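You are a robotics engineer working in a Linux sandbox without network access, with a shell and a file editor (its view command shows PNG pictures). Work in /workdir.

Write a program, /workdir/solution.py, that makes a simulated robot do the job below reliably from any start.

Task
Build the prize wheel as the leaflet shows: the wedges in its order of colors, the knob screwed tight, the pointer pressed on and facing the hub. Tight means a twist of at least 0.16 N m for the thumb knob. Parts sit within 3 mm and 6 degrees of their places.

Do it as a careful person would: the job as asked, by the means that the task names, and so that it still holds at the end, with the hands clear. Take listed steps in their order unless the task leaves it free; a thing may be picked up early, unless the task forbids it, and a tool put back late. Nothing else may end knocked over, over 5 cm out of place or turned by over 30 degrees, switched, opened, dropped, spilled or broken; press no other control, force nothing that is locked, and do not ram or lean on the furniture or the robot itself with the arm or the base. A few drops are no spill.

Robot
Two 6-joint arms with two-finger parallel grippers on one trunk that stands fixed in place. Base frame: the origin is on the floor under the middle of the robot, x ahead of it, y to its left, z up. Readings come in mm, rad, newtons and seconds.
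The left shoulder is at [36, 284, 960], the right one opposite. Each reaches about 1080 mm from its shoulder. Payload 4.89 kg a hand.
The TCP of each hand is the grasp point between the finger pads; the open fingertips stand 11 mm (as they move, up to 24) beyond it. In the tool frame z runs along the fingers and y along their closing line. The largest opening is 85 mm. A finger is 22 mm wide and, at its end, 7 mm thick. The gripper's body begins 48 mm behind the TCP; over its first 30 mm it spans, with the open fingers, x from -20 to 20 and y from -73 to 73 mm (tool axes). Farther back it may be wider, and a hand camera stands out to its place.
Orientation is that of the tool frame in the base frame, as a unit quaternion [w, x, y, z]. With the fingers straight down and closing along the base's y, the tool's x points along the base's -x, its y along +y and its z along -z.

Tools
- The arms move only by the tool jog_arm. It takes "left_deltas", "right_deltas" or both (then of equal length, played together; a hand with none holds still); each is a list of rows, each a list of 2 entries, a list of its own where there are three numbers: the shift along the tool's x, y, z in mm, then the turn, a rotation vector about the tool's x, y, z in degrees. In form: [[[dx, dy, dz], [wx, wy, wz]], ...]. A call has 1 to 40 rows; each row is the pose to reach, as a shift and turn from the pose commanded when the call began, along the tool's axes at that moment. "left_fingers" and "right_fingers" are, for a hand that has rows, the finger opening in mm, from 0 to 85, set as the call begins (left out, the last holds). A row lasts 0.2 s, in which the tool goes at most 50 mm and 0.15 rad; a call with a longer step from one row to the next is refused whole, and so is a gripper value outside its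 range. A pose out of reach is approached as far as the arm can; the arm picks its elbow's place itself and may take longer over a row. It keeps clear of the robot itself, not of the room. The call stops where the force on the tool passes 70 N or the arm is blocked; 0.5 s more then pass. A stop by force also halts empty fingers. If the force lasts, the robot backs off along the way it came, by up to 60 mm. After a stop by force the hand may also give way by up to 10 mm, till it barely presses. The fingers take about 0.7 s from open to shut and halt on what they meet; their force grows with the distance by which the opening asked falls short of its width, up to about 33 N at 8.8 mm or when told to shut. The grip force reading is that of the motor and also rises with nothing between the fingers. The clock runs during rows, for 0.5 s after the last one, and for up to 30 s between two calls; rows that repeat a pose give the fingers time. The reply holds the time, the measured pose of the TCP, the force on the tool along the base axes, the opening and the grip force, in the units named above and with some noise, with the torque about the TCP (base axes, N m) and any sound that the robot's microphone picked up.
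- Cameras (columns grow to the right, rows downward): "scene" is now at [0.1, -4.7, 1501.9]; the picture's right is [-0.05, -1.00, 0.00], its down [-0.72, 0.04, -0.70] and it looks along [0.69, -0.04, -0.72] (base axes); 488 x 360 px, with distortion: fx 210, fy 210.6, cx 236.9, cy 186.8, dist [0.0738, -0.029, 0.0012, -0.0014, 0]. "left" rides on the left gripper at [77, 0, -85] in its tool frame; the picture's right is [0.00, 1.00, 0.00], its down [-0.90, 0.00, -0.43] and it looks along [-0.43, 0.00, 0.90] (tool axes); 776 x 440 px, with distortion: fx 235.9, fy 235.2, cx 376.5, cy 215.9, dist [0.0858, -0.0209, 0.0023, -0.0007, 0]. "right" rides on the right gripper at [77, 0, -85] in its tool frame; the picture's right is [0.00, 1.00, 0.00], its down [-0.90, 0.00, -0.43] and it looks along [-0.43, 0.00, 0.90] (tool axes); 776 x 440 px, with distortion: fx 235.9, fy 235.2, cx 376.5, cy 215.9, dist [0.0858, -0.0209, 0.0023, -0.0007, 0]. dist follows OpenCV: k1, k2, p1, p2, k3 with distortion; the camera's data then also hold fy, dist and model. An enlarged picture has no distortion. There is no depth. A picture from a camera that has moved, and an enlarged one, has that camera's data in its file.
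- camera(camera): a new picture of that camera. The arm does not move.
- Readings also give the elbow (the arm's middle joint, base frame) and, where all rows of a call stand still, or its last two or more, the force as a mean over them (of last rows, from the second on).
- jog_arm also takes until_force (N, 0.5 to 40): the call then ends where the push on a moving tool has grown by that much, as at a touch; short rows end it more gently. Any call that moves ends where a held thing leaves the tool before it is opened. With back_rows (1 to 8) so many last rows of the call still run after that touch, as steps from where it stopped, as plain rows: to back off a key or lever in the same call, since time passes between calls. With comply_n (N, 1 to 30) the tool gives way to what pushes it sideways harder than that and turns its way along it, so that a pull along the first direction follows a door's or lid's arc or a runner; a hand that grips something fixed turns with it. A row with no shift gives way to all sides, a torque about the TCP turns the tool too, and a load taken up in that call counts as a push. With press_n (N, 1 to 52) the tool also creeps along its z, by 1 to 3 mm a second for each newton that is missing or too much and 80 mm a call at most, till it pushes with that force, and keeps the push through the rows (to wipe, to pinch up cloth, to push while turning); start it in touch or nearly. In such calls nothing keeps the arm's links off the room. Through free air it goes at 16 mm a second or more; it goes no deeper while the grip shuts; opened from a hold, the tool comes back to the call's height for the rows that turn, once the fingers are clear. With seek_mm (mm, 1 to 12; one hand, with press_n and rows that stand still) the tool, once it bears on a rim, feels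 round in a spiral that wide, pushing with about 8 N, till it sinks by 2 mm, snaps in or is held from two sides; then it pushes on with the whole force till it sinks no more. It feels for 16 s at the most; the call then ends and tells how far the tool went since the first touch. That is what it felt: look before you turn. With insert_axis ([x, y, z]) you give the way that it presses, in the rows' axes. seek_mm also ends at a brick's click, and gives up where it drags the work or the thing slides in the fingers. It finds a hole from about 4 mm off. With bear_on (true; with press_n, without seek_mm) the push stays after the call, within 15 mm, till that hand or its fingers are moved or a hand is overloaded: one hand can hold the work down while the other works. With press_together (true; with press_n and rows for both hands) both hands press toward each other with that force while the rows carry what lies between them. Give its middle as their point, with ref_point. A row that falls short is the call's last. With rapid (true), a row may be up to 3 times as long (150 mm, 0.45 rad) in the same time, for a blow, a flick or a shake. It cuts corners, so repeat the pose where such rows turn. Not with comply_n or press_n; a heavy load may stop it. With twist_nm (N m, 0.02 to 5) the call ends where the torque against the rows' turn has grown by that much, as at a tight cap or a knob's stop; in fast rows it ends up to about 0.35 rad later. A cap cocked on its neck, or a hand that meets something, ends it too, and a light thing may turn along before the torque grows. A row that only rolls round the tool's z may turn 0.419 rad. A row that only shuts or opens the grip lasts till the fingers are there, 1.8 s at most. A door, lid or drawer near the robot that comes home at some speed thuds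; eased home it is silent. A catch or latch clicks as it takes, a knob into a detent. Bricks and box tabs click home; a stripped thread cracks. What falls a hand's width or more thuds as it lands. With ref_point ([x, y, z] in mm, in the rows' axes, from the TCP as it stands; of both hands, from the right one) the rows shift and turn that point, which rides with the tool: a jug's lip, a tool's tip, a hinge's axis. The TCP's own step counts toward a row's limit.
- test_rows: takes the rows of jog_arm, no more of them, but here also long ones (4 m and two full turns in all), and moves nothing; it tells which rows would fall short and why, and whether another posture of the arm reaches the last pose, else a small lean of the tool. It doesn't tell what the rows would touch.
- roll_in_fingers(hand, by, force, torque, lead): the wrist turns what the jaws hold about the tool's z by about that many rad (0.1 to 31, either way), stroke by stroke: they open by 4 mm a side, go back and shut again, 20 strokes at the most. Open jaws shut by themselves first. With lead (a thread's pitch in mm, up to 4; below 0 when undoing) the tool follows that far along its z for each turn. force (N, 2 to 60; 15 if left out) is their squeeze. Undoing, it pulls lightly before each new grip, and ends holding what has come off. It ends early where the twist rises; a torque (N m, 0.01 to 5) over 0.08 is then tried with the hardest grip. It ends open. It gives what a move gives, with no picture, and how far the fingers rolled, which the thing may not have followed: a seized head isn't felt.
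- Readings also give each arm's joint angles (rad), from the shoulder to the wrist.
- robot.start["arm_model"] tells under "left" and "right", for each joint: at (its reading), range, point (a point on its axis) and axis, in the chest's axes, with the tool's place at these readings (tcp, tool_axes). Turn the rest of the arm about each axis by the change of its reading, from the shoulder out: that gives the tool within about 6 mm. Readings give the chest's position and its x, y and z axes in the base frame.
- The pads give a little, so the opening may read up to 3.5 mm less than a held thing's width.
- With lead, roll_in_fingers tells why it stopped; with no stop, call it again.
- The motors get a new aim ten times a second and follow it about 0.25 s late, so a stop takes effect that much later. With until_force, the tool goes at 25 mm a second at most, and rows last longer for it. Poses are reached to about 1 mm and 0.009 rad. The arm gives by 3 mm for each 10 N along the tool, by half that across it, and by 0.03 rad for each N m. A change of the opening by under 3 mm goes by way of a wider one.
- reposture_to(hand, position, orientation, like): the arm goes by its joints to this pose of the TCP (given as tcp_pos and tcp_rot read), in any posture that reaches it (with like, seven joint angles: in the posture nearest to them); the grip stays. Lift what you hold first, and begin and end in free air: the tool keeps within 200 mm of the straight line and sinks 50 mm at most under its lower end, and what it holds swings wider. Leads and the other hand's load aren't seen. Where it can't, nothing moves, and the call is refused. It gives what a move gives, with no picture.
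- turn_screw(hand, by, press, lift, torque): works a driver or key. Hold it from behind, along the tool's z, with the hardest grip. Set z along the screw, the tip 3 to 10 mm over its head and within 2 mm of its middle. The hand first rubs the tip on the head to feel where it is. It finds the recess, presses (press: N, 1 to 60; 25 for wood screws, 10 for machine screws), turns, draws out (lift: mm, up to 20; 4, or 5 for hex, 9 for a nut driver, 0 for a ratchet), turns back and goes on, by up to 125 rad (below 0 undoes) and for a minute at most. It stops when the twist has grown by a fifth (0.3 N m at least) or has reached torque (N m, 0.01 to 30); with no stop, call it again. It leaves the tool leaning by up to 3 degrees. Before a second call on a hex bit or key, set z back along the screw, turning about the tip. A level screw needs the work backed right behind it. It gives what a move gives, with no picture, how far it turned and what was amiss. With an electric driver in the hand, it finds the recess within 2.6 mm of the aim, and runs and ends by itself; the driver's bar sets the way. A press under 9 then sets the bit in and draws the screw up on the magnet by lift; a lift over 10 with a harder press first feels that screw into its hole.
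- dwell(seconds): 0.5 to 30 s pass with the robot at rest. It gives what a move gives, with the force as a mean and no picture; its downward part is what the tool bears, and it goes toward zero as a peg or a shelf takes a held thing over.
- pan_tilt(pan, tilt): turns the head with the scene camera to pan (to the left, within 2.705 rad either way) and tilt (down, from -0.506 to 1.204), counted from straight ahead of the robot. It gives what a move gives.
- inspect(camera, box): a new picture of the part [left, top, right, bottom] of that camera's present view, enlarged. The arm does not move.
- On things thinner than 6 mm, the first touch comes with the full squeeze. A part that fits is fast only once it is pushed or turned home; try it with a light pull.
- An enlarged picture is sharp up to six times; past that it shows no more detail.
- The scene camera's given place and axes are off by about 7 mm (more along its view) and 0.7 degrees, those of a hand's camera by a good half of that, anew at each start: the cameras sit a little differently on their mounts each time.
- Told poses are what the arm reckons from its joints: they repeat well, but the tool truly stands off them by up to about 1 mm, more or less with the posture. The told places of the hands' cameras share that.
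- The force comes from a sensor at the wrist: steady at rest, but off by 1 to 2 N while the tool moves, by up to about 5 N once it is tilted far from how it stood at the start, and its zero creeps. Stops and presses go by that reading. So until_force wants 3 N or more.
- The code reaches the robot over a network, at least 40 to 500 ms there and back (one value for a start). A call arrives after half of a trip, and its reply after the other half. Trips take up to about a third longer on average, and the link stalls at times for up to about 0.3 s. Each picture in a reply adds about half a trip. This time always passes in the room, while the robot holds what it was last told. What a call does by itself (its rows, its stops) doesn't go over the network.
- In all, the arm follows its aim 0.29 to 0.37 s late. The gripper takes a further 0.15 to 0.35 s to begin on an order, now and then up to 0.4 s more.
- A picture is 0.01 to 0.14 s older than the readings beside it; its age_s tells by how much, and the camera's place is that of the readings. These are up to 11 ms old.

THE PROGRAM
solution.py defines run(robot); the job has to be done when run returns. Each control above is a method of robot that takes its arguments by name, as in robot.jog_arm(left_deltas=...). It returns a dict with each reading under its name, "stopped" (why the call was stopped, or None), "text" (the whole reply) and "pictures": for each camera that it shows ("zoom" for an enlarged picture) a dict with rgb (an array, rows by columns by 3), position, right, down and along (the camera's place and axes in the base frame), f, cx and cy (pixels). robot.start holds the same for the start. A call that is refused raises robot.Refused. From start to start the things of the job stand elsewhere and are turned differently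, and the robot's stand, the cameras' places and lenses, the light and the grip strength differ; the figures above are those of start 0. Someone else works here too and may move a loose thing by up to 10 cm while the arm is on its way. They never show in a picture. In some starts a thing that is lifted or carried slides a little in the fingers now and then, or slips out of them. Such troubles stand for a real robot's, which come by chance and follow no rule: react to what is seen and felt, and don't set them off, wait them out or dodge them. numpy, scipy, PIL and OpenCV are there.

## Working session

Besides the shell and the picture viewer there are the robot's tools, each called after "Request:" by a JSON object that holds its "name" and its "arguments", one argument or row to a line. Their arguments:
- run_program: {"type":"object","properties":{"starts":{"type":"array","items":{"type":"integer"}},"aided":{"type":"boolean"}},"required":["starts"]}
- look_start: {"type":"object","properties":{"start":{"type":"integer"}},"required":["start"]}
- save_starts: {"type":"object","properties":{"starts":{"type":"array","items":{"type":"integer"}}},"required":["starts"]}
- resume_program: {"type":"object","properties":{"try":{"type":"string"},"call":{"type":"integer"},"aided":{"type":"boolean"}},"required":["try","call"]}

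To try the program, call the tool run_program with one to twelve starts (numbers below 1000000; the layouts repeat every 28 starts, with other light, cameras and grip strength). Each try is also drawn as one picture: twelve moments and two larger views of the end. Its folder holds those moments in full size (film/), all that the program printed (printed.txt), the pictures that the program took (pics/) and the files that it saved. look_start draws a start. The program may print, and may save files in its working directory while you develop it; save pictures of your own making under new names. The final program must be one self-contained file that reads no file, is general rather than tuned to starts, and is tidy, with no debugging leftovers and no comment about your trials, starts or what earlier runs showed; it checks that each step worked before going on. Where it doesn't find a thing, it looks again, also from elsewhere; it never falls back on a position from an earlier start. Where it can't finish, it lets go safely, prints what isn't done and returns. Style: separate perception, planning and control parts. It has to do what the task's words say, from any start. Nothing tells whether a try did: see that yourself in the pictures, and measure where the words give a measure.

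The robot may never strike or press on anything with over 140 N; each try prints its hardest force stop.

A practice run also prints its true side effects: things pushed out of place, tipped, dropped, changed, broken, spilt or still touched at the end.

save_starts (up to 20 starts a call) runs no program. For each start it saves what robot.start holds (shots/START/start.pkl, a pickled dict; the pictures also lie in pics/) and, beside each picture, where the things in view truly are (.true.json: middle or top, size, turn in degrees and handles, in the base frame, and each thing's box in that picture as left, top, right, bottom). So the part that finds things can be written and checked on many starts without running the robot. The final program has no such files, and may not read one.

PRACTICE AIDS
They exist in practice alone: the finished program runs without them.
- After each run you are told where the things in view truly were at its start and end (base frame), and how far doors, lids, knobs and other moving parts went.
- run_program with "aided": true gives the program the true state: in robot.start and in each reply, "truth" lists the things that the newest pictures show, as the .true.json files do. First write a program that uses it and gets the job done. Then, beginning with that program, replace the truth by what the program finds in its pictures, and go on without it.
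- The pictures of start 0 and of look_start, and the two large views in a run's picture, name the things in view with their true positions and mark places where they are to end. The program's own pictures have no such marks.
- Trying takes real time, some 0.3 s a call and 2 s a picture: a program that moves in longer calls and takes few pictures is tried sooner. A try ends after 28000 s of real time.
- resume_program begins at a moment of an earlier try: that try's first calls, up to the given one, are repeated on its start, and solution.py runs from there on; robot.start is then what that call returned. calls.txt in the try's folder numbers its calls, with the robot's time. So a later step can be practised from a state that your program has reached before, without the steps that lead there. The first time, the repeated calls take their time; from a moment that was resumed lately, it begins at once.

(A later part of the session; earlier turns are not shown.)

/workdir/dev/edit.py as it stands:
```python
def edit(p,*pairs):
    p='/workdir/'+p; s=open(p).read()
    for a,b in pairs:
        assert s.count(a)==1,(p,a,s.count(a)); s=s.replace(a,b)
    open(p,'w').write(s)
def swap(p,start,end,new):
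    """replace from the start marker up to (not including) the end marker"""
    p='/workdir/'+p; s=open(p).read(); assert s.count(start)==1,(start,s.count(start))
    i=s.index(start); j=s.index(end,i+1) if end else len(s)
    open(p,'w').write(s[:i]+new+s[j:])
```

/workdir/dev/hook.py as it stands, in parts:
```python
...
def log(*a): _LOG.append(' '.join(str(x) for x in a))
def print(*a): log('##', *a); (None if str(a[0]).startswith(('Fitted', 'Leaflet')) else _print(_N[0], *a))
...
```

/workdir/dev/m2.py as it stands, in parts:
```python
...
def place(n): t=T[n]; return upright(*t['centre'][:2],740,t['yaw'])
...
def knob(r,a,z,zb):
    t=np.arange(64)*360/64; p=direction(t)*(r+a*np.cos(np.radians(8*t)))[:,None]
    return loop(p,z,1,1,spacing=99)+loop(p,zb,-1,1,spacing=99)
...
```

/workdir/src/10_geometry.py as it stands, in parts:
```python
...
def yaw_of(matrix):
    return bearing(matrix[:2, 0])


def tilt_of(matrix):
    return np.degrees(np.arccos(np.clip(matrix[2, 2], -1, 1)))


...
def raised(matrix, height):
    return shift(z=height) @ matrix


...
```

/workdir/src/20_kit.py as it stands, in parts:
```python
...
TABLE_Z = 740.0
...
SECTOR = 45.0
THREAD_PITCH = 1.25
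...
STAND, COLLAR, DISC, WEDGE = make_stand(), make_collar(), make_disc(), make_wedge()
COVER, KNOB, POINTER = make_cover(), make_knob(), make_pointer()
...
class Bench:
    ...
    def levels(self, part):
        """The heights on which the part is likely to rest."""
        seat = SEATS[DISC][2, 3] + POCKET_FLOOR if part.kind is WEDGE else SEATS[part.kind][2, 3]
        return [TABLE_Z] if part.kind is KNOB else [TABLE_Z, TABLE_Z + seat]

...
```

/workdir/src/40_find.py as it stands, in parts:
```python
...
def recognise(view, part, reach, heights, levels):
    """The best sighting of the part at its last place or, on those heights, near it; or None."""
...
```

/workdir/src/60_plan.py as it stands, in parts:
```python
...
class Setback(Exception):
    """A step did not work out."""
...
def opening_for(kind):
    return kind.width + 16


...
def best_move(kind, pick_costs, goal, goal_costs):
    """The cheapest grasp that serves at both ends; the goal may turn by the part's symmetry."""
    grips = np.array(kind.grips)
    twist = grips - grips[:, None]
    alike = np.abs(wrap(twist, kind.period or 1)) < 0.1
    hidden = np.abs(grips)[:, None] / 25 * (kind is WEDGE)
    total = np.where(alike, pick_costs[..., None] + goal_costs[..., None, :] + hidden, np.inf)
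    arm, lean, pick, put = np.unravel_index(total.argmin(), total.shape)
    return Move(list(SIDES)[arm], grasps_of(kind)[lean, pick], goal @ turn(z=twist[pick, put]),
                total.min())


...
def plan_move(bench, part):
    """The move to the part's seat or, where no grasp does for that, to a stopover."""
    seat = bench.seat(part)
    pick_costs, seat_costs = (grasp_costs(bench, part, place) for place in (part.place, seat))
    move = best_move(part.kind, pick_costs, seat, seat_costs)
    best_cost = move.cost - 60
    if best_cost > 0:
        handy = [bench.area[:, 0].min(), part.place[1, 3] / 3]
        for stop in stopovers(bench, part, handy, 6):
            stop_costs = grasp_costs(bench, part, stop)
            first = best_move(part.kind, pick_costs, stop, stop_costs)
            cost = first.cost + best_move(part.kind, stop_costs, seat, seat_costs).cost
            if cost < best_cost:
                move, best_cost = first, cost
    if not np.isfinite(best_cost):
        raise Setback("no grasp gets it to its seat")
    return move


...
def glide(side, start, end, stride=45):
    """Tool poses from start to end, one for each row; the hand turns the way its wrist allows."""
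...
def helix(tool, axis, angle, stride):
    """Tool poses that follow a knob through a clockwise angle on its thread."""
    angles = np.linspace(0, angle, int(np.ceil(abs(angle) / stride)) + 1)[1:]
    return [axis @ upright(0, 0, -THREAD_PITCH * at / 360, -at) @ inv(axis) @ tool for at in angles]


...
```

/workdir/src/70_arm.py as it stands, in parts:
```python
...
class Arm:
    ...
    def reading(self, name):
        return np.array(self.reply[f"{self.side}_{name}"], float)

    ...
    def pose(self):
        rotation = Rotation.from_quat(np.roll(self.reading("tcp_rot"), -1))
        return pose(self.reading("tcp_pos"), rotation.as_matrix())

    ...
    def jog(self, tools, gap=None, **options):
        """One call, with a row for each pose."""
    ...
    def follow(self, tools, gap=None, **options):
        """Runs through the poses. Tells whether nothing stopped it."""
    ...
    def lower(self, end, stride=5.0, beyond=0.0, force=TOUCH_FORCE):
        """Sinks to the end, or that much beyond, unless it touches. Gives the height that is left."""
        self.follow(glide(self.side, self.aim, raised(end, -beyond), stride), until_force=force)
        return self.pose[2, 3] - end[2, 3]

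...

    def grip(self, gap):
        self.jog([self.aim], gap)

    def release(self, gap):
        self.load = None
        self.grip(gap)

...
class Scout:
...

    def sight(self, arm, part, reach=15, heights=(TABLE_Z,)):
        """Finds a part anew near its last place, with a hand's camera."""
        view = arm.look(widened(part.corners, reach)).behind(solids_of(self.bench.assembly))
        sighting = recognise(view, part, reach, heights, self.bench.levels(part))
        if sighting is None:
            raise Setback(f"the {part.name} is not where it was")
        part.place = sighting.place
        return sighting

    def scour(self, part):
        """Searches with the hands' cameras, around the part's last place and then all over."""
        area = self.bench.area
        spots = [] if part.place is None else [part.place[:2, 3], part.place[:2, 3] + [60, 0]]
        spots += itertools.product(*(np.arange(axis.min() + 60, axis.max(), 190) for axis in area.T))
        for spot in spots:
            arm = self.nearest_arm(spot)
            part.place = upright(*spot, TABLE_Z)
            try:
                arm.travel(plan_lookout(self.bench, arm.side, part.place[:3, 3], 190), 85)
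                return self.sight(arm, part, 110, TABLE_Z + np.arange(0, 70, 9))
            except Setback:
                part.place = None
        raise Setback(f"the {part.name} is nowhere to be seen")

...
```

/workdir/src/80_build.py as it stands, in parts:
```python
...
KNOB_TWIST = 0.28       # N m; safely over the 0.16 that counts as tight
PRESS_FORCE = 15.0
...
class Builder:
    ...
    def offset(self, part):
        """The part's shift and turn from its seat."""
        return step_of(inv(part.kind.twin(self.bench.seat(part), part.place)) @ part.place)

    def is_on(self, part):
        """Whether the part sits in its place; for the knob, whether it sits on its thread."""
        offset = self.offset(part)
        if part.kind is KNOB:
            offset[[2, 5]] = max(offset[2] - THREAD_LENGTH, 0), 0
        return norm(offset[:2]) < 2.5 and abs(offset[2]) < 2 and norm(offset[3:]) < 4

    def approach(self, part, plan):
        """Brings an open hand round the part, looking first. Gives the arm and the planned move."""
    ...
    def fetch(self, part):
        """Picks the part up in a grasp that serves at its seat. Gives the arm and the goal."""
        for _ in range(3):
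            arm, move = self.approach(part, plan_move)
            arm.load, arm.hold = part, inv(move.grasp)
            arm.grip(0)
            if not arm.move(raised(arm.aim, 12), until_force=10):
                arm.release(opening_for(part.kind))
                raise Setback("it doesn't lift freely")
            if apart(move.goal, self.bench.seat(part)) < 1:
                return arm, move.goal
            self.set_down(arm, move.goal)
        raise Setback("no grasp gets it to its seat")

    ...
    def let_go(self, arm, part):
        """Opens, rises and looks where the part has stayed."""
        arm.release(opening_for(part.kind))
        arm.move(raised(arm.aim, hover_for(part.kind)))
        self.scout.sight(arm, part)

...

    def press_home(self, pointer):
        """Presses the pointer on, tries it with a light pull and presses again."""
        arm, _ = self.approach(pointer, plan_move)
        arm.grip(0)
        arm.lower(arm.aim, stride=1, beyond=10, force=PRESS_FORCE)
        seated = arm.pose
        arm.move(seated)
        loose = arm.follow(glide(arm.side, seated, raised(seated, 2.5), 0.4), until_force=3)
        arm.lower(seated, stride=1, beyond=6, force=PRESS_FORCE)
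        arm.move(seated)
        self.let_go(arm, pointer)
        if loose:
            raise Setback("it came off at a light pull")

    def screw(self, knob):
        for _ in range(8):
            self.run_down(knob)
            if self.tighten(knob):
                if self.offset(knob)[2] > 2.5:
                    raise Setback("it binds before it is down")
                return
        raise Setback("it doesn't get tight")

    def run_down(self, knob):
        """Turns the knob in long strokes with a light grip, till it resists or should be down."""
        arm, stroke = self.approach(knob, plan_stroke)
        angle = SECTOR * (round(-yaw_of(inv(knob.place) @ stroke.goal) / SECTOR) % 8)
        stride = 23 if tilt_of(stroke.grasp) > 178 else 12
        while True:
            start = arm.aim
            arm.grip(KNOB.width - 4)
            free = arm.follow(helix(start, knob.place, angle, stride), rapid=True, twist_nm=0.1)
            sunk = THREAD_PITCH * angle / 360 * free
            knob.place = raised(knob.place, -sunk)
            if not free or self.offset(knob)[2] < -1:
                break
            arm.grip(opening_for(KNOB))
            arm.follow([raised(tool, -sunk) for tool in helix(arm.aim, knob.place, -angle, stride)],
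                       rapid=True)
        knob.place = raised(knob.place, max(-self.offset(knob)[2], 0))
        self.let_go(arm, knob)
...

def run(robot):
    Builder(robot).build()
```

View /tmp/m.png

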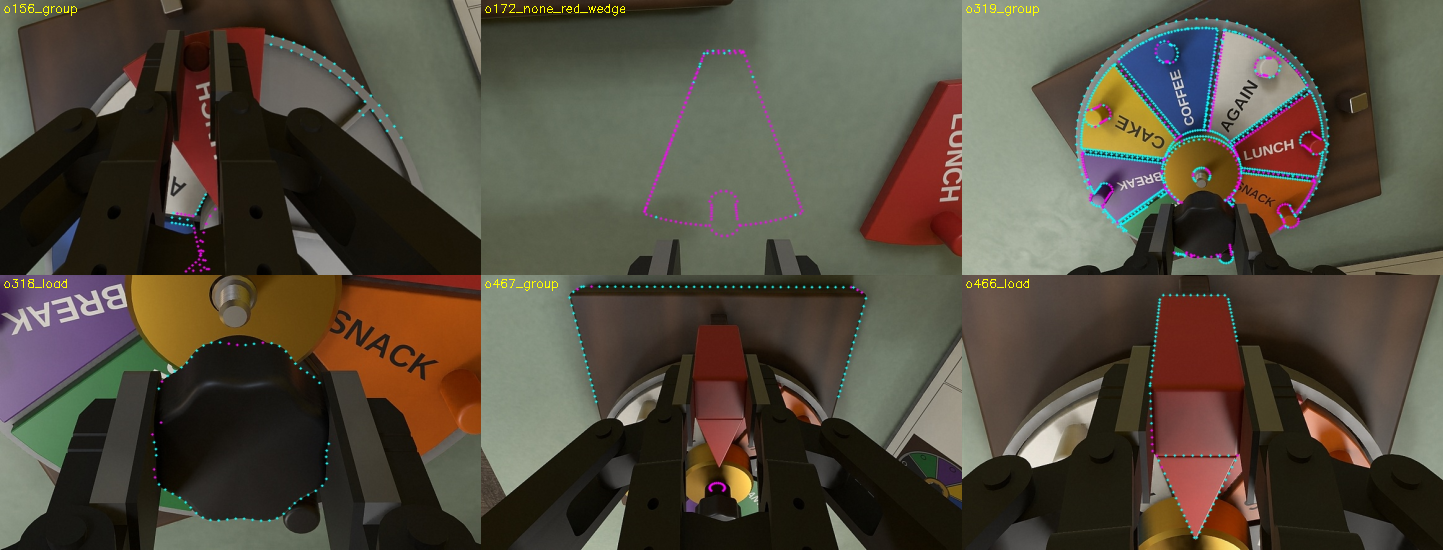

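```bash
cd /workdir/dev && python3 - <<'E'
from edit import *
P='src/60_plan.py'
edit(P,("""    hidden = np.abs(grips)[:, None] / 25 * (kind is WEDGE)
""",""),("goal_costs[..., None, :] + hidden, np.inf)","goal_costs[..., None, :], np.inf)"),
("""    move = best_move(part.kind, pick_costs, seat, seat_costs)
    best_cost = move.cost - 60
""","""    if part.kind is WEDGE:      # a hand that faces the hub hides the wheel from its camera
        seat_costs += (np.abs(WEDGE.grips) / 50) ** 4
    move = best_move(part.kind, pick_costs, seat, seat_costs)
    best_cost = move.cost - 50
"""))
A='src/70_arm.py'
edit(A,("def sight(self, arm, part, reach=15, heights=(TABLE_Z,)):","def sight(self, arm, part, reach=15, heights=()):"),
("recognise(view, part, reach, heights, self.bench.levels(part))","recognise(view, part, reach, [part.place[2, 3], *heights], self.bench.levels(part))"),
("TABLE_Z + np.arange(0, 70, 9)","TABLE_Z + np.arange(9, 75, 9)"),
('''    def grip(self, gap):''','''    def seize(self, part, gap=0):
        self.load, self.hold = part, inv(self.pose) @ part.place
        self.grip(gap)

    def twist_about(self, point):
        """The torque on the hand about the vertical through a point, in N m."""
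        lever = (self.pose[:3, 3] - point) / 1000
        return (self.reading("wrist_torque") + np.cross(lever, self.reading("wrist_force")))[2]

    def grip(self, gap):'''))
B='src/80_build.py'
edit(B,("""            arm.load, arm.hold = part, inv(move.grasp)
            arm.grip(0)
""","""            arm.seize(part)
"""))
swap(B,"    def press_home(","def run(",'''    def press_home(self, pointer):
        """Presses the pointer on, tries it with a light pull and presses again."""
        arm, _ = self.approach(pointer, plan_move)
        arm.seize(pointer)
        arm.lower(arm.aim, stride=1, beyond=14, force=PRESS_FORCE)
        seated = arm.aim
        loose = arm.follow(glide(arm.side, seated, raised(seated, 7), 0.5), until_force=6)
        arm.lower(seated, stride=1, beyond=14, force=PRESS_FORCE)
        self.let_go(arm, pointer)
        if loose or not self.is_on(pointer):
            raise Setback("it came off at a light pull")

    def screw(self, knob):
        for _ in range(8):
            self.run_down(knob)
            if self.tighten(knob):
                if self.offset(knob)[2] > 2.5:
                    raise Setback("it binds before it is down")
                return
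        raise Setback("it doesn't get tight")

    def run_down(self, knob):
        """Turns the knob in long strokes with a light grip, till it resists or should be down."""
        arm, stroke = self.approach(knob, plan_stroke)
        angle = SECTOR * (round(-yaw_of(inv(knob.place) @ stroke.goal) / SECTOR) % 8)
        stride = 23 if tilt_of(stroke.grasp) > 178 else 12
        axle, start = pose(knob.place[:3, 3]), arm.aim
        while True:
            arm.seize(knob, KNOB.width - 4)
            turning = helix(start, axle, angle, stride)
            if not arm.follow(turning, rapid=True, twist_nm=0.1) or self.offset(knob)[2] < -1.5:
                break
            arm.release(opening_for(KNOB))
            back = [raised(tool, -THREAD_PITCH * angle / 360) for tool in [*turning[-2::-1], start]]
            arm.follow(back, rapid=True)
            start = back[-1]
        self.let_go(arm, knob)

    def tighten(self, knob):
        """Turns on in small steps with the hardest grip. Tells whether the twist was reached."""
        def twist():
            return arm.twist_about(axle[:3, 3])

        def steady_twist():
            arm.jog([arm.aim] * 2)
            return twist()

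        arm, _ = self.approach(knob, plan_stroke)
        axle = pose(knob.place[:3, 3])
        idle, reached = np.mean([steady_twist() for _ in range(3)]), 0.0
        arm.seize(knob)
        for tool in helix(arm.aim, axle, 45, 3):
            arm.jog([tool] * 2)
            if twist() - idle > KNOB_TWIST:
                reached = np.mean([steady_twist() for _ in range(3)]) - idle
                if reached > KNOB_TWIST:
                    print(f"The knob took a twist of {reached:.2f} N m")
                    break
        self.let_go(arm, knob)
        return reached > KNOB_TWIST


''')
E
python3 p1.py > /tmp/p1.txt; grep -c FAIL /tmp/p1.txt; grep "[345][05]" /tmp/p1.txt | cut -c1-150 | head -12; cd ..; python3 build.py dev
```

```text
0
1 2s 501 7.3 col R0 | yel L0 | blu R5 | ora L0 | pur R15
4 2s 504 7.2 yel R10 | blu R10 | gre R5 | pur R5
6 14s 665 7.4 blu R30 L0 | whi L0 | red R20 L0 | ora L10 | bla L15 | gre R10 L15 | pur L5
7 6s 504 7.3 col R0 | dis L5 | yel R20 | blu R30 | whi R10 | gre R5 | pur R10 | hub R0 | kno L5 | poi R20
9 11s 682 7.4 col L5 | dis L5 | yel R45 L10 | blu R50 | whi L20 | red R10 | ora R35 | bla R5 | gre R25 | pur R10 L0 | hub L5 | kno L5 | poi L30
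10 10s 649 7.3 yel R0 L10 | blu R30 L20 | whi R15 | ora R10 | gre R5 | pur R20 | poi L0 R0
11 19s 680 7.4 col L5 | dis L10 | yel R35 | blu R5 R15 | whi L0 | red R10 | ora R20 | bla R0 L0 | gre R15 L15 | pur R30 L25 | hub L10 | kno L5
17 2s 544 7.2 col R5 | dis L25 | yel R15 | bla R15 | gre R25 | pur R25 | hub R5 | kno L30
22 2s 440 7.2 yel L5 | blu L20 | whi L0 | red L0 | ora R5 | bla R10 | gre R25 | pur L25
24 13s 597 7.7 yel L30 L0 | blu R45 | whi L5 | red R5 | bla R5 | gre R20 L0 | pur L20
26 2s 528 7.3 yel R20 | blu R20 | whi R5 | red R35 | ora R10 | gre R25 | pur R15 | poi L15
27 5s 523 7.3 dis L5 | yel R10 | blu R40 | whi L0 | red R25 | ora R10 | gre R20 | poi L0 L20
1743 lines
```

Request:
{"name": "run_program", "arguments": {
  "starts": [0,11,24,9,17,20,3,27],
  "aided": true
}}

```text
start 0: the program ran to its end; ended at 784 s after 406 calls; force stops 0; side effects: none; picture: runs/012_start0/film.png
truly, at the start (base frame, mm): wheel stand middle [756.0, -58.0, 778.0], turned -87.0 degrees; glide collar middle [572.0, -61.0, 745.0], turned 168.0 degrees; ribbed disc middle [779.0, 229.0, 754.0], turned -91.0 degrees; red wedge middle [733.0, -395.0, 753.0], turned 3.0 degrees; white wedge middle [583.0, -232.0, 753.0], turned -179.0 degrees; blue wedge middle [854.0, -386.0, 753.0], turned 100.0 degrees; yellow wedge middle [612.0, -478.0, 753.0], turned 8.0 degrees; purple wedge middle [722.0, -260.0, 753.0], turned 19.0 degrees; green wedge middle [844.0, -263.0, 753.0], turned 153.0 degrees; black wedge middle [630.0, -386.0, 753.0], turned 1.0 degrees; orange wedge middle [840.0, -559.0, 753.0], turned 52.0 degrees; hub cover middle [711.0, 428.0, 749.0], turned 4.0 degrees; thumb knob middle [644.0, 448.0, 753.0], turned -105.0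 degrees; arrow pointer middle [583.0, 182.0, 766.0], turned 7.0 degrees
truly, at the end (base frame, mm): wheel stand middle [753.0, -57.0, 778.0], turned -87.0 degrees; glide collar middle [752.0, -38.0, 765.0], turned 164.0 degrees; ribbed disc middle [752.0, -38.0, 784.0], turned -136.0 degrees; red wedge middle [751.0, -96.0, 789.0], turned -92.0 degrees; white wedge middle [792.0, -80.0, 789.0], turned -46.0 degrees; blue wedge middle [811.0, -39.0, 789.0], turned -1.0 degrees; yellow wedge middle [795.0, 2.0, 789.0], turned 44.0 degrees; purple wedge middle [754.0, 20.0, 789.0], turned 89.0 degrees; green wedge middle [712.0, 4.0, 789.0], turned 134.0 degrees; black wedge middle [694.0, -36.0, 789.0], turned 179.0 degrees; orange wedge middle [710.0, -79.0, 789.0], turned -136.0 degrees; hub cover middle [752.0, -38.0, 794.0], turned -38.0 degrees; thumb knob middle [752.0, -38.0, 818.0], turned -131.0 degrees; arrow pointer middle [758.0, -144.0, 786.0], turned -86.0 degrees
76 Trouble with the disc: it doesn't sit right
165 Trouble with the orange wedge: the fingers don't hold it
369 The knob took a twist of 0.54 N m
406 The prize wheel is complete.
calls 406 cpu 118 wall 1234

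start 11: the program ran to its end; ended at 747 s after 352 calls; force stops 0; side effects: none; picture: runs/012_start11/film.png
truly, at the start (base frame, mm): wheel stand middle [900.0, 84.0, 778.0], turned -178.0 degrees; glide collar middle [833.0, 386.0, 745.0], turned 0.0 degrees; ribbed disc middle [988.0, 337.0, 754.0], turned 1.0 degrees; red wedge middle [881.0, -236.0, 753.0], turned -6.0 degrees; white wedge middle [740.0, -87.0, 753.0], turned 78.0 degrees; blue wedge middle [967.0, -454.0, 753.0], turned 55.0 degrees; yellow wedge middle [738.0, -441.0, 753.0], turned -145.0 degrees; purple wedge middle [1090.0, -312.0, 753.0], turned -146.0 degrees; green wedge middle [1003.0, -175.0, 753.0], turned 171.0 degrees; black wedge middle [771.0, -234.0, 753.0], turned -136.0 degrees; orange wedge middle [856.0, -380.0, 753.0], turned -172.0 degrees; hub cover middle [846.0, -82.0, 749.0], turned 38.0 degrees; thumb knob middle [781.0, 532.0, 753.0], turned 166.0 degrees; arrow pointer middle [806.0, 278.0, 766.0], turned -107.0 degrees
truly, at the end (base frame, mm): wheel stand middle [897.0, 85.0, 778.0], turned -178.0 degrees; ribbed disc middle [917.0, 86.0, 784.0], turned 0.0 degrees; red wedge middle [860.0, 86.0, 789.0], turned 180.0 degrees; white wedge middle [876.0, 44.0, 789.0], turned -135.0 degrees; blue wedge middle [917.0, 28.0, 789.0], turned -90.0 degrees; yellow wedge middle [958.0, 45.0, 789.0], turned -45.0 degrees; purple wedge middle [976.0, 85.0, 789.0], turned 0.0 degrees; green wedge middle [958.0, 129.0, 792.0], turned 45.0 degrees; black wedge middle [918.0, 144.0, 789.0], turned 90.0 degrees; orange wedge middle [876.0, 127.0, 789.0], turned 134.0 degrees; hub cover middle [917.0, 86.0, 795.0], turned 62.0 degrees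; thumb knob middle [781.0, 532.0, 753.0], turned 166.0 degrees; arrow pointer middle [806.0, 278.0, 766.0], turned -107.0 degrees
216 Trouble with the green wedge: the green wedge is not where it was
308 Trouble with the hub cover: it doesn't sit right
316 Trouble with the hub cover: the stand or the wheel has moved
326 Trouble with the hub cover: no grasp gets it to its seat
335 Trouble with the hub cover: no grasp gets it to its seat
341 Trouble with the hub cover: the stand or the wheel has moved
350 Trouble with the hub cover: no grasp gets it to its seat
350 Giving up: 6 attempts with the hub cover failed
352 Not fitted: hub cover, knob, pointer
calls 352 cpu 193 wall 1109

start 24: the program ran to its end; ended at 794 s after 430 calls; force stops 0; side effects: none; picture: runs/012_start24/film.png
truly, at the start (base frame, mm): wheel stand middle [844.0, 126.0, 778.0], turned -93.0 degrees; glide collar middle [690.0, 303.0, 745.0], turned 89.0 degrees; ribbed disc middle [917.0, 415.0, 754.0], turned 72.0 degrees; red wedge middle [873.0, -201.0, 753.0], turned -144.0 degrees; white wedge middle [722.0, -82.0, 753.0], turned -102.0 degrees; blue wedge middle [1002.0, -227.0, 753.0], turned -113.0 degrees; yellow wedge middle [729.0, -331.0, 753.0], turned -119.0 degrees; purple wedge middle [873.0, -95.0, 753.0], turned -1.0 degrees; green wedge middle [992.0, -92.0, 753.0], turned -77.0 degrees; black wedge middle [708.0, -229.0, 753.0], turned -4.0 degrees; orange wedge middle [838.0, -376.0, 753.0], turned -80.0 degrees; hub cover middle [725.0, 408.0, 749.0], turned -52.0 degrees; thumb knob middle [692.0, 185.0, 753.0], turned 40.0 degrees; arrow pointer middle [753.0, 537.0, 766.0], turned 80.0 degrees
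truly, at the end (base frame, mm): wheel stand middle [844.0, 127.0, 778.0], turned -93.0 degrees; glide collar middle [845.0, 146.0, 765.0], turned 74.0 degrees; ribbed disc middle [845.0, 146.0, 784.0], turned 44.0 degrees; red wedge middle [844.0, 89.0, 789.0], turned -91.0 degrees; white wedge middle [885.0, 105.0, 789.0], turned -46.0 degrees; blue wedge middle [903.0, 146.0, 789.0], turned -1.0 degrees; yellow wedge middle [886.0, 187.0, 789.0], turned 44.0 degrees; purple wedge middle [845.0, 205.0, 789.0], turned 89.0 degrees; green wedge middle [803.0, 189.0, 789.0], turned 134.0 degrees; black wedge middle [786.0, 147.0, 789.0], turned 180.0 degrees; orange wedge middle [803.0, 106.0, 789.0], turned -136.0 degrees; hub cover middle [845.0, 147.0, 794.0], turned -70.0 degrees; thumb knob middle [845.0, 147.0, 818.0], turned 42.0 degrees; arrow pointer middle [840.0, 40.0, 786.0], turned -93.0 degrees
190 Trouble with the black wedge: the fingers don't hold it
208 Trouble with the black wedge: the fingers don't hold it
395 The knob took a twist of 0.32 N m
430 The prize wheel is complete.
calls 430 cpu 128 wall 1181

start 9: the program ran to its end; ended at 1130 s after 522 calls; force stops 0; side effects: none; picture: runs/012_start9/film.png
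truly, at the start (base frame, mm): wheel stand middle [900.0, 60.0, 778.0], turned -90.0 degrees; glide collar middle [713.0, 145.0, 745.0], turned 158.0 degrees; ribbed disc middle [950.0, 344.0, 754.0], turned -160.0 degrees; red wedge middle [866.0, -256.0, 753.0], turned -78.0 degrees; white wedge middle [712.0, -152.0, 753.0], turned -56.0 degrees; blue wedge middle [907.0, -357.0, 753.0], turned -8.0 degrees; yellow wedge middle [895.0, -484.0, 753.0], turned 98.0 degrees; purple wedge middle [915.0, -132.0, 753.0], turned 17.0 degrees; green wedge middle [1042.0, -144.0, 753.0], turned 180.0 degrees; black wedge middle [755.0, -357.0, 753.0], turned 20.0 degrees; orange wedge middle [1099.0, -373.0, 753.0], turned -140.0 degrees; hub cover middle [760.0, 382.0, 749.0], turned 23.0 degrees; thumb knob middle [827.0, 550.0, 753.0], turned 19.0 degrees; arrow pointer middle [753.0, 246.0, 766.0], turned 57.0 degrees
truly, at the end (base frame, mm): wheel stand middle [898.0, 62.0, 778.0], turned -90.0 degrees; glide collar middle [898.0, 81.0, 765.0], turned 134.0 degrees; ribbed disc middle [898.0, 81.0, 784.0], turned 179.0 degrees; red wedge middle [897.0, 23.0, 789.0], turned -91.0 degrees; white wedge middle [938.0, 39.0, 789.0], turned -46.0 degrees; blue wedge middle [957.0, 80.0, 789.0], turned -1.0 degrees; yellow wedge middle [940.0, 122.0, 789.0], turned 44.0 degrees; purple wedge middle [899.0, 139.0, 789.0], turned 89.0 degrees; green wedge middle [858.0, 123.0, 789.0], turned 134.0 degrees; black wedge middle [840.0, 83.0, 789.0], turned 179.0 degrees; orange wedge middle [856.0, 41.0, 789.0], turned -136.0 degrees; hub cover middle [898.0, 82.0, 794.0], turned -6.0 degrees; thumb knob middle [898.0, 82.0, 818.0], turned -46.0 degrees; arrow pointer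 middle [897.0, -25.0, 786.0], turned -91.0 degrees
98 Trouble with the yellow wedge: the fingers don't hold it
443 The knob took a twist of 0.29 N m
478 Trouble with the pointer: it came off at a light pull
499 Trouble with the pointer: it came off at a light pull
522 The prize wheel is complete.
calls 522 cpu 134 wall 1779

start 17: the program ran to its end; ended at 965 s after 455 calls; force stops 0; side effects: none; picture: runs/012_start17/film.png
truly, at the start (base frame, mm): wheel stand middle [897.0, -81.0, 778.0], turned 180.0 degrees; glide collar middle [794.0, 87.0, 745.0], turned -119.0 degrees; ribbed disc middle [921.0, 268.0, 754.0], turned -169.0 degrees; red wedge middle [825.0, -319.0, 753.0], turned 0.0 degrees; white wedge middle [688.0, -169.0, 753.0], turned 77.0 degrees; blue wedge middle [723.0, -268.0, 753.0], turned 178.0 degrees; yellow wedge middle [703.0, -554.0, 753.0], turned 71.0 degrees; purple wedge middle [926.0, -452.0, 753.0], turned -87.0 degrees; green wedge middle [991.0, -298.0, 753.0], turned -9.0 degrees; black wedge middle [714.0, -422.0, 753.0], turned 132.0 degrees; orange wedge middle [819.0, -545.0, 753.0], turned 114.0 degrees; hub cover middle [705.0, -60.0, 749.0], turned -93.0 degrees; thumb knob middle [905.0, 113.0, 753.0], turned 98.0 degrees; arrow pointer middle [767.0, 176.0, 766.0], turned 112.0 degrees
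truly, at the end (base frame, mm): wheel stand middle [897.0, -80.0, 778.0], turned 180.0 degrees; glide collar middle [917.0, -80.0, 765.0], turned -144.0 degrees; ribbed disc middle [916.0, -80.0, 784.0], turned 86.0 degrees; red wedge middle [858.0, -76.0, 789.0], turned 176.0 degrees; white wedge middle [872.0, -119.0, 789.0], turned -139.0 degrees; blue wedge middle [913.0, -138.0, 789.0], turned -94.0 degrees; yellow wedge middle [955.0, -124.0, 789.0], turned -48.0 degrees; purple wedge middle [975.0, -84.0, 789.0], turned -3.0 degrees; green wedge middle [960.0, -42.0, 789.0], turned 42.0 degrees; black wedge middle [920.0, -22.0, 789.0], turned 86.0 degrees; orange wedge middle [877.0, -36.0, 789.0], turned 132.0 degrees; hub cover middle [916.0, -80.0, 794.0], turned -98.0 degrees; thumb knob middle [917.0, -80.0, 825.0], turned 90.0 degrees; arrow pointer middle [767.0, 176.0, 766.0], turned 112.0 degrees
268 Trouble with the knob: it doesn't sit right
306 Trouble with the knob: it doesn't lift freely
342 Trouble with the knob: it doesn't lift freely
379 Trouble with the knob: it doesn't lift freely
415 Trouble with the knob: it doesn't lift freely
453 Trouble with the knob: it doesn't lift freely
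453 Giving up: 6 attempts with the knob failed
455 Not fitted: knob, pointer
calls 455 cpu 188 wall 1372

start 20: the program ran to its end; ended at 904 s after 465 calls; force stops 0; side effects: none; picture: runs/012_start20/film.png
truly, at the start (base frame, mm): wheel stand middle [878.0, -86.0, 778.0], turned 88.0 degrees; glide collar middle [751.0, 304.0, 745.0], turned -27.0 degrees; ribbed disc middle [985.0, 238.0, 754.0], turned -97.0 degrees; red wedge middle [815.0, -405.0, 753.0], turned 3.0 degrees; white wedge middle [780.0, -303.0, 753.0], turned -82.0 degrees; blue wedge middle [979.0, -454.0, 753.0], turned 109.0 degrees; yellow wedge middle [880.0, -566.0, 753.0], turned 57.0 degrees; purple wedge middle [688.0, -446.0, 753.0], turned -55.0 degrees; green wedge middle [983.0, -349.0, 753.0], turned 170.0 degrees; black wedge middle [705.0, -189.0, 753.0], turned 16.0 degrees; orange wedge middle [742.0, -614.0, 753.0], turned -65.0 degrees; hub cover middle [728.0, 201.0, 749.0], turned 26.0 degrees; thumb knob middle [668.0, 369.0, 753.0], turned 151.0 degrees; arrow pointer middle [848.0, 400.0, 766.0], turned -91.0 degrees
truly, at the end (base frame, mm): wheel stand middle [878.0, -86.0, 778.0], turned 88.0 degrees; glide collar middle [877.0, -106.0, 765.0], turned -64.0 degrees; ribbed disc middle [877.0, -106.0, 784.0], turned -141.0 degrees; red wedge middle [883.0, -49.0, 789.0], turned 83.0 degrees; white wedge middle [841.0, -60.0, 789.0], turned 129.0 degrees; blue wedge middle [820.0, -100.0, 789.0], turned 174.0 degrees; yellow wedge middle [831.0, -142.0, 789.0], turned -141.0 degrees; purple wedge middle [870.0, -164.0, 789.0], turned -96.0 degrees; green wedge middle [913.0, -152.0, 789.0], turned -51.0 degrees; black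 wedge middle [935.0, -113.0, 789.0], turned -6.0 degrees; orange wedge middle [923.0, -70.0, 789.0], turned 39.0 degrees; hub cover middle [877.0, -106.0, 794.0], turned -1.0 degrees; thumb knob middle [877.0, -106.0, 818.0], turned 133.0 degrees; arrow pointer middle [881.0, 1.0, 786.0], turned 89.0 degrees
18 Trouble with the kit: the black wedge is not where it was
359 The knob took a twist of 0.47 N m
394 Trouble with the pointer: it came off at a light pull
417 Trouble with the pointer: it came off at a light pull
440 Trouble with the pointer: it came off at a light pull
465 The prize wheel is complete.
calls 465 cpu 142 wall 1394

start 3: the program ran to its end; ended at 968 s after 507 calls; force stops 0; side effects: none; picture: runs/012_start3/film.png
truly, at the start (base frame, mm): wheel stand middle [887.0, -89.0, 778.0], turned -89.0 degrees; glide collar middle [712.0, -48.0, 745.0], turned -92.0 degrees; ribbed disc middle [887.0, 185.0, 754.0], turned -74.0 degrees; red wedge middle [824.0, -384.0, 753.0], turned 10.0 degrees; white wedge middle [698.0, -140.0, 753.0], turned 177.0 degrees; blue wedge middle [1038.0, -443.0, 753.0], turned 157.0 degrees; yellow wedge middle [701.0, -525.0, 753.0], turned -49.0 degrees; purple wedge middle [777.0, -288.0, 753.0], turned -174.0 degrees; green wedge middle [952.0, -292.0, 753.0], turned -161.0 degrees; black wedge middle [712.0, -413.0, 753.0], turned -8.0 degrees; orange wedge middle [848.0, -540.0, 753.0], turned -31.0 degrees; hub cover middle [697.0, 37.0, 749.0], turned 179.0 degrees; thumb knob middle [813.0, 386.0, 753.0], turned 42.0 degrees; arrow pointer middle [695.0, 158.0, 766.0], turned 146.0 degrees
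truly, at the end (base frame, mm): wheel stand middle [885.0, -89.0, 778.0], turned -89.0 degrees; glide collar middle [885.0, -69.0, 765.0], turned -99.0 degrees; ribbed disc middle [885.0, -69.0, 784.0], turned -91.0 degrees; red wedge middle [884.0, -127.0, 789.0], turned -91.0 degrees; white wedge middle [926.0, -111.0, 789.0], turned -46.0 degrees; blue wedge middle [943.0, -70.0, 789.0], turned -1.0 degrees; yellow wedge middle [927.0, -28.0, 789.0], turned 44.0 degrees; purple wedge middle [886.0, -10.0, 789.0], turned 89.0 degrees; green wedge middle [845.0, -26.0, 789.0], turned 134.0 degrees; black wedge middle [827.0, -68.0, 789.0], turned 179.0 degrees; orange wedge middle [843.0, -109.0, 789.0], turned -136.0 degrees; hub cover middle [885.0, -69.0, 794.0], turned 171.0 degrees; thumb knob middle [885.0, -69.0, 818.0], turned 1.0 degrees; arrow pointer middle [887.0, -176.0, 786.0], turned -88.0 degrees
406 The knob took a twist of 0.36 N m
439 Trouble with the pointer: it came off at a light pull
459 Trouble with the pointer: the stand or the wheel has moved
507 The prize wheel is complete.
calls 507 cpu 109 wall 1527

start 27: the program ran to its end; ended at 1306 s after 697 calls; force stops 0; side effects: none; picture: runs/012_start27/film.png
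truly, at the start (base frame, mm): wheel stand middle [865.0, 72.0, 778.0], turned -7.0 degrees; glide collar middle [748.0, 564.0, 745.0], turned -155.0 degrees; ribbed disc middle [981.0, 445.0, 754.0], turned 171.0 degrees; red wedge middle [883.0, -241.0, 753.0], turned 17.0 degrees; white wedge middle [768.0, -136.0, 753.0], turned 143.0 degrees; blue wedge middle [1078.0, -315.0, 753.0], turned 75.0 degrees; yellow wedge middle [799.0, -357.0, 753.0], turned -82.0 degrees; purple wedge middle [874.0, -123.0, 753.0], turned 2.0 degrees; green wedge middle [1020.0, -191.0, 753.0], turned -98.0 degrees; black wedge middle [749.0, -249.0, 753.0], turned -11.0 degrees; orange wedge middle [919.0, -413.0, 753.0], turned 6.0 degrees; hub cover middle [756.0, 334.0, 749.0], turned 4.0 degrees; thumb knob middle [794.0, 441.0, 753.0], turned 32.0 degrees; arrow pointer middle [948.0, 276.0, 766.0], turned -160.0 degrees
truly, at the end (base frame, mm): wheel stand middle [863.0, 73.0, 778.0], turned -7.0 degrees; glide collar middle [843.0, 75.0, 765.0], turned 129.0 degrees; ribbed disc middle [843.0, 75.0, 784.0], turned 177.0 degrees; red wedge middle [900.0, 72.0, 789.0], turned -3.0 degrees; white wedge middle [886.0, 115.0, 789.0], turned 42.0 degrees; blue wedge middle [846.0, 133.0, 789.0], turned 87.0 degrees; yellow wedge middle [804.0, 118.0, 789.0], turned 132.0 degrees; purple wedge middle [784.0, 78.0, 789.0], turned 177.0 degrees; green wedge middle [799.0, 37.0, 789.0], turned -138.0 degrees; black wedge middle [839.0, 17.0, 789.0], turned -94.0 degrees; orange wedge middle [881.0, 31.0, 789.0], turned -49.0 degrees; hub cover middle [843.0, 75.0, 794.0], turned -3.0 degrees; thumb knob middle [843.0, 75.0, 818.0], turned -6.0 degrees; arrow pointer middle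 [949.0, 62.0, 786.0], turned -7.0 degrees
81 Trouble with the collar: it doesn't go down to its seat
182 Trouble with the white wedge: the fingers don't hold it
240 Trouble with the orange wedge: the fingers don't hold it
332 Trouble with the purple wedge: the fingers don't hold it
477 The knob took a twist of 0.44 N m
525 Trouble with the pointer: it came off at a light pull
560 Trouble with the pointer: the stand or the wheel has moved
586 Trouble with the pointer: the stand or the wheel has moved
610 Trouble with the pointer: the stand or the wheel has moved
636 Trouble with the pointer: the stand or the wheel has moved
695 Trouble with the pointer: it came off at a light pull
695 Giving up: 6 attempts with the pointer failed
697 Not fitted: pointer
calls 697 cpu 248 wall 2074
```

```bash
cd /workdir; cat > lg.sh <<'E'
#!/bin/bash
# lg.sh run from to [grep]
awk -v a=$2 -v b=$3 '/^ *[0-9]+ /{n=$1} n>=a && n<=b' runs/$1/log.txt | grep -v "^    [a-z]\|^STATE" | sed 's/ (left hand)//; s/ (right hand)//; s/ Mz [-0-9.]* / /; s/ j6 [-0-9]* / /; s/ [0-9.]*s$//' | tr -s ' ' | grep -E "${4:-.}" | cut -c1-${W:-190}
E
chmod +x lg.sh; for s in 0 11 24 9 17 20 3 27; do echo -n "$s: "; grep -B0 "^calib" runs/012_start$s/log.txt | tail -13 | awk '{printf "%s ", $(NF-1)}'; grep "^calib" runs/012_start$s/log.txt | tail -13 | sed -n '6p;12p' | sed 's/loss.*//; s/calib//' | tr -d '\n'; echo; done; ./lg.sh 012_start11 205 262 "plan|sight|load|group|left [-0-9]|is_on|##"
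```

```text
0: 0.34 -- 0.33 -- 0.40 -- 0.42 -- 0.42 -- 0.59 -- 0.54  [-0.22, 1.82, -8.7, -0.33, -0.19, -0.18]  [-4.13, 0.62, -6.24, 0.19, -0.19, -0.48] 
11: 0.23 -- 0.40 -- 0.44 -- 0.48 -- 0.55 -- 1.63 -- 0.46  [-0.55, 1.67, -6.23, 0.03, -0.19, -0.04]  [-1.05, -1.75, -0.03, -0.36, 0.03, -0.02] 
24: 0.37 -- 0.38 -- 0.39 -- 0.38 -- 0.42 -- 0.57 -- 0.29  [0.89, 3.07, -1.58, 0.32, 0.0, -0.01]  [-0.49, 1.65, -10.43, 0.21, -0.06, 0.3] 
9: 0.39 -- 0.41 -- 0.41 -- 0.42 -- 0.42 -- 1.47 -- 0.18  [-0.65, 0.99, 1.69, -0.08, -0.65, -0.34]  [4.11, -0.32, 2.94, -0.04, -0.32, -0.17] 
17: 0.40 -- 0.50 -- 0.57 -- 0.60 -- 0.64 -- 1.00 -- 0.39  [-0.83, -1.11, 4.72, 0.06, -0.14, 0.03]  [3.15, -0.23, -2.84, -0.7, 0.05, 0.44] 
20: 0.50 -- 0.53 -- 0.64 -- 0.64 -- 0.64 -- 1.04 -- 0.61  [-2.03, -0.31, 3.91, 0.2, 0.43, 0.12]  [2.11, 0.88, -2.52, -0.01, -0.43, 0.35] 
3: 0.31 -- 0.39 -- 0.40 -- 0.46 -- 0.58 -- 0.87 -- 0.47  [1.16, -0.09, -1.46, 0.02, -0.07, -0.19]  [-0.17, -1.29, -3.39, -0.27, 0.06, 0.07] 
27: 0.51 -- 0.52 -- 0.59 -- 0.63 -- 0.64 -- 0.96 -- 0.55  [6.54, 0.48, -1.77, -0.17, -0.13, 0.16]  [-4.18, -0.18, 12.48, 0.04, 0.06, -0.19] 
206 load [-0.1 -0. -0.7 -0.2 0.3 -0.1] sup 0.91
207 group disc [919.4 84.8 770.2] y177.1 t0.1 sup 0.59 moved [ 0. -0.3] 0.0 err [ 0.6 0.2 0.2 -0. -0. 0.1] tilt 0
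 left -1.3
212 sight black wedge [922.8 167.8 776.1] y87.3 t0.1 sup 0.88 col 0.02 moved [-0.4 0.3 1.3 0.2 0.2 -0.1] free [ 0. -0.4 -0.1] 0.88 err [ 0.3 1.5 0.1 -0.1 0. 0.3] tilt 0
213 group disc [919.5 84.9 770.3] y177.2 t0.1 sup 0.63 moved [0.1 0.1] 0.1 err [ 0.5 0.1 0.3 -0.1 -0. 0.2] tilt 0
is_on black wedge True [-0. 0.7 -0.3 -0.1 0.1 0.1]
## Fitted: black wedge
plan green wedge right lean 15 head -150 cost 18 [ 739.8 -187.1 740. ] y30.0 t0.0
216 sight green wedge NONE 0.2s [ 979.6 -172. 740. ] y170.5 t0.0 err [-75.4 -15.7 0. 0. 0. -6.5] tilt 0
## Trouble with the green wedge: the green wedge is not where it was
222 group stand [919.6 84.8 739.8] y-177.8 t0.1 sup 0.80 moved [-1.9 0.1] 0.4 err [ 0.4 -0.1 -0.2 -0.1 0. 0.2] tilt 0
223 group disc [919.2 85.1 770. ] y177.2 t0.1 sup 0.68 moved [-0.4 0.3] -0.1 err [ 0.8 -0.1 -0. -0.1 0.1 0.2] tilt 0
226 sight green wedge [ 904.8 -183.8 739.9] y176.1 t0.0 sup 0.83 col 0.03 moved [ 0.6 -0.2 -0.1 -0. -0. 176.1] free [-1. -0.2 0.5] 0.83 err [-1.3 -0. -0.1 -0. 0. -0.9] tilt 0
plan green wedge right lean 0 head -150 cost 2 [ 739.8 -187.1 740. ] y30.0 t0.0
228 sight green wedge [ 904. -184.8 739.9] y176.3 t0.1 sup 0.88 col 0.03 moved [ 0.8 1.1 0. -0. 0.1 0.2] free [-0.3 0.1 0.6] 0.89 err [-0.5 1. -0.1 -0. 0.1 -0.7] tilt 0
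 left -0.1
 left -0.0
237 sight green wedge [ 741.1 -188.4 739.6] y30.7 t0.0 sup 0.86 col 0.04 moved [ 0.3 -1.3 -0.4 -0. 0. 0.6] free [-1. -0.9 0.3] 0.91 err [-1. -1.7 -0.4 0. 0. -0.3] tilt 0
plan green wedge left lean 15 head -45 cost 19 [980.6 140.9 776.1] y42.2 t0.1
240 sight green wedge [ 740.7 -186.7 739.5] y31.4 t0.0 sup 0.92 col 0.05 moved [ 0.6 1.6 -0.1 0. -0. 0.7] free [-0.2 -0.1 0.4] 0.93 err [-0.4 -0.1 -0.5 0. 0. 0.4] tilt 0
 left 0.4
246 load [ 0.3 -0.4 0. -0.1 -0.3 -0.1] sup 0.89
247 group disc [919.1 84.8 769.8] y177.3 t0.3 sup 0.64 moved [-0.1 -0.3] 0.0 err [ 0.9 0.3 -0.2 -0.2 -0.2 0.3] tilt 0
249 load [ 0.6 -0. -0.1 -0.6 -0.9 0.5] sup 0.88
250 group disc [919.3 84.7 769.9] y177.3 t0.2 sup 0.66 moved [ 0.3 -0.1] -0.0 err [ 0.7 0.4 -0.1 -0.2 -0.1 0.3] tilt 0
 left 0.2
255 sight green wedge [977.9 143.7 777.4] y42.9 t3.6 sup 0.93 col 0.04 moved [-0.2 3.9 1.2 3.2 1.4 0.5] free [0. 0.1 0. ] 0.93 err [-0.8 0.7 1.4 3.3 1.5 -0.1] tilt 4
256 group disc [919.6 84.2 769.7] y178.9 t0.2 sup 0.61 moved [ 0.2 -0.5] 1.6 err [ 0.4 -0.2 -0.3 -0.2 -0.1 -0.1] tilt 0
is_on green wedge True [ 0.3 2.5 1.6 3.1 1.6 -1. ]
## Fitted: green wedge
plan purple wedge right lean -30 head -15 cost 35 [ 739.8 -262.1 740. ] y0.0 t0.0
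260 sight purple wedge [1069.6 -327.7 739.5] y-146.4 t0.1 sup 0.89 col 0.03 moved [ 1.8 -1.6 -0.5 0. -0.1 -0.3] free [-0.1 1.1 -0.4] 0.92 err [ 1.2 1.6 -0.5 0. -0.1 -0.4] tilt 0
 left 0.0
```

```bash
cd /workdir; ./lg.sh 012_start11 296 327 "plan|sight|load|group|left [-0-9]|is_on|##|seek"; echo; ./lg.sh 012_start17 252 307 "plan|sight|load|group|left [-0-9]|is_on|##|seek"
```

```text
296 load [ 0.2 -0.6 0.3 -0.2 -0.6 0. ] sup 0.86
297 group disc [919.5 85. 769.9] y178.5 t0.0 sup 0.63 moved [0.3 0.5] -0.1 err [ 0.5 -0.9 -0.1 -0. 0. 0.5] tilt 0
299 load [-0.4 0.2 -0. -0.1 0. -0. ] sup 0.83
300 group disc [919.4 84.7 770. ] y178.5 t0.0 sup 0.64 moved [-0.1 -0.3] -0.0 err [ 0.6 -0.7 -0. -0. -0. 0.5] tilt 0
 left 3.3
 303 602s l n8 press=8 seek=3 [916.4 86.2 810.1] F [-13.1 5.6 6. ] g 55.9 24.6 
 left -0.3
307 sight hub cover [916.9 86.6 786.6] y16.4 t4.2 sup 0.86 col 0.03 moved [-0.7 1. 1.9 2.4 -2.1 -0. ] free [ 0. 0.1 -0.1] 0.87 err [ 0. 0.6 3.6 3.6 -2.1 0.1] tilt 5
308 group disc [917.2 85.7 769.8] y179.9 t0.2 sup 0.64 moved [-2.1 1. ] 1.4 err [-0.2 0.3 -0.2 -0. -0.2 -0.1] tilt 0
is_on hub cover False [-0.2 0.9 1.8 3.5 -2.3 0.1]
## Trouble with the hub cover: it doesn't sit right
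316 group stand [906.4 85.6 739.8] y-177.8 t0.0 sup 0.41 moved [3.6 0.4] 0.4 err [10.5 -0.3 -0.2 0. -0. 0.2] tilt 0
## Trouble with the hub cover: the stand or the wheel has moved
323 group stand [876.7 84.6 739.9] y2.2 t0.1 sup 0.58 moved [-26.1 -0.7] -179.6 err [ 40.3 -0.3 -0.1 -0.1 -0.1 -179.8] tilt 0
324 group disc [917.4 86. 769.9] y179.9 t0.1 sup 0.55 moved [40.7 1.5] -180.0 err [-0.4 -0. -0.1 -0. -0.1 -0.1] tilt 0
326 sight hub cover [925.5 83.5 774.6] y-0.1 t4.7 sup 0.78 col 0.05 moved [ 8.6 -3.1 34.6 4.4 -1.7 -0.1] free [0.4 0.5 0.1] 0.79 err [ 8.5 -2.5 -8.4 4.4 -1.7 0.1] tilt 5
is_on hub cover False [ 8.1 -2.5 -10.3 4.4 -1.8 0.1]
## Trouble with the hub cover: no grasp gets it to its seat

 left -0.4
256 load [1. 1.5 0.4 0.6 1.8 1.6] sup 0.86
257 group disc [917.5 -79.9 769.9] y176.5 t0.1 sup 0.63 moved [ 2.1 -1. ] 0.3 err [-0.5 -0.2 -0.1 0.1 0. -0.5] tilt 0
259 load [ 0.3 -0.1 -0.6 -0.4 -0. -0.7] sup 0.90
260 group disc [917.5 -80. 769.9] y176.5 t0.1 sup 0.64 moved [-0. -0.2] -0.0 err [-0.5 0. -0.1 0.1 -0. -0.5] tilt 0
 left 2.7
 263 518s l n8 press=8 seek=3 [912.4 -78.9 847.6] F [-1. -0.5 0.9] g 31.6 42.3 row 8: it sank and bears again, or is held from two sides
 left -0.6
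267 sight knob [919.6 -80.9 810.3] y-1.1 t1.1 sup 0.85 col 0.01 moved [ 0.4 -0.3 -1.1 -1. 1.1 -0.8] free [-0. -0.2 -0. ] 0.86 err [ 2.6 -0.9 -1.7 -0.9 0.7 -0.1] tilt 0
268 group disc [917.1 -79.8 769.9] y176.5 t0.1 sup 0.65 moved [-0.4 0.2] 0.0 err [-0.1 -0.2 -0.1 0.1 0. -0.5] tilt 0
is_on knob False [ 2.6 -1.2 5.9 -0.8 0.7 -0.8]
## Trouble with the knob: it doesn't sit right
275 group stand [916.7 -78.8 739.7] y179.7 t0.4 sup 0.71 moved [-3.6 0.8] -0.0 err [ 0.3 -1.2 -0.3 -0.2 0.3 -0.3] tilt 0
276 group disc [915.9 -78.8 769.7] y176.3 t0.1 sup 0.68 moved [-0.7 0. ] -0.2 err [ 1.2 -1.1 -0.3 0. 0.1 -0.7] tilt 0
279 sight knob NONE 1.0s [ 572.6 -623.8 740. ] y0.0 t0.0 err [-334.9 -549.7 -72. 0. 0. 1. ] tilt 0
281 sight knob NONE 1.0s [ 632.6 -623.8 740. ] y0.0 t0.0 err [-274.9 -548.6 -72. 0. 0. 1. ] tilt 0
283 sight knob NONE 1.1s [ 721.8 -538.4 740. ] y0.0 t0.0 err [-187.2 -461.7 -72. 0. 0. 1. ] tilt 0
285 sight knob NONE 1.1s [ 721.8 -348.4 740. ] y0.0 t0.0 err [-190.5 -271.7 -72. 0. 0. 1. ] tilt 0
287 sight knob NONE 1.1s [ 721.8 -158.4 740. ] y0.0 t0.0 err [-193.8 -81.8 -72. 0. 0. 1. ] tilt 0
290 sight knob NONE 1.1s [721.8 31.6 740. ] y0.0 t0.0 err [-197.1 108.2 -72. 0. 0. 1. ] tilt 0
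292 sight knob NONE 1.1s [721.8 221.6 740. ] y0.0 t0.0 err [-200.5 298.2 -72. 0. 0. 1. ] tilt 0
295 sight knob NONE 0.8s [ 911.8 -538.4 740. ] y0.0 t0.0 err [ 2.8 -458.4 -72. 0. 0. 1. ] tilt 0
297 sight knob NONE 0.8s [ 911.8 -348.4 740. ] y0.0 t0.0 err [ -0.5 -268.4 -72. 0. 0. 1. ] tilt 0
299 sight knob [918.7 -76.9 809. ] y-0.1 t0.5 sup 0.83 col 0.03 moved [ 6.9 81.5 69. -0.4 0.4 -0.1] free [-0.1 0. 0.1] 0.83 err [ 1.6 3.1 -3. -0.4 0.4 0.9] tilt 0
is_on knob False [ 2.9 1.9 4.8 -0.3 0.4 0.2]
plan knob right lean 10 head 22 cost 10 [915.8 -78.8 804.2] y-0.3 t0.1
301 sight knob [916.7 -78.8 810.2] y-0.7 t1.0 sup 0.92 col 0.04 moved [-2. -1.9 1.2 -0.3 0.4 -0.7] free [0.3 0.6 0.6] 0.91 err [-0.4 1.2 -1.8 -0.7 0.7 0.3] tilt 0
 left 0.0
## Trouble with the knob: it doesn't lift freely
```

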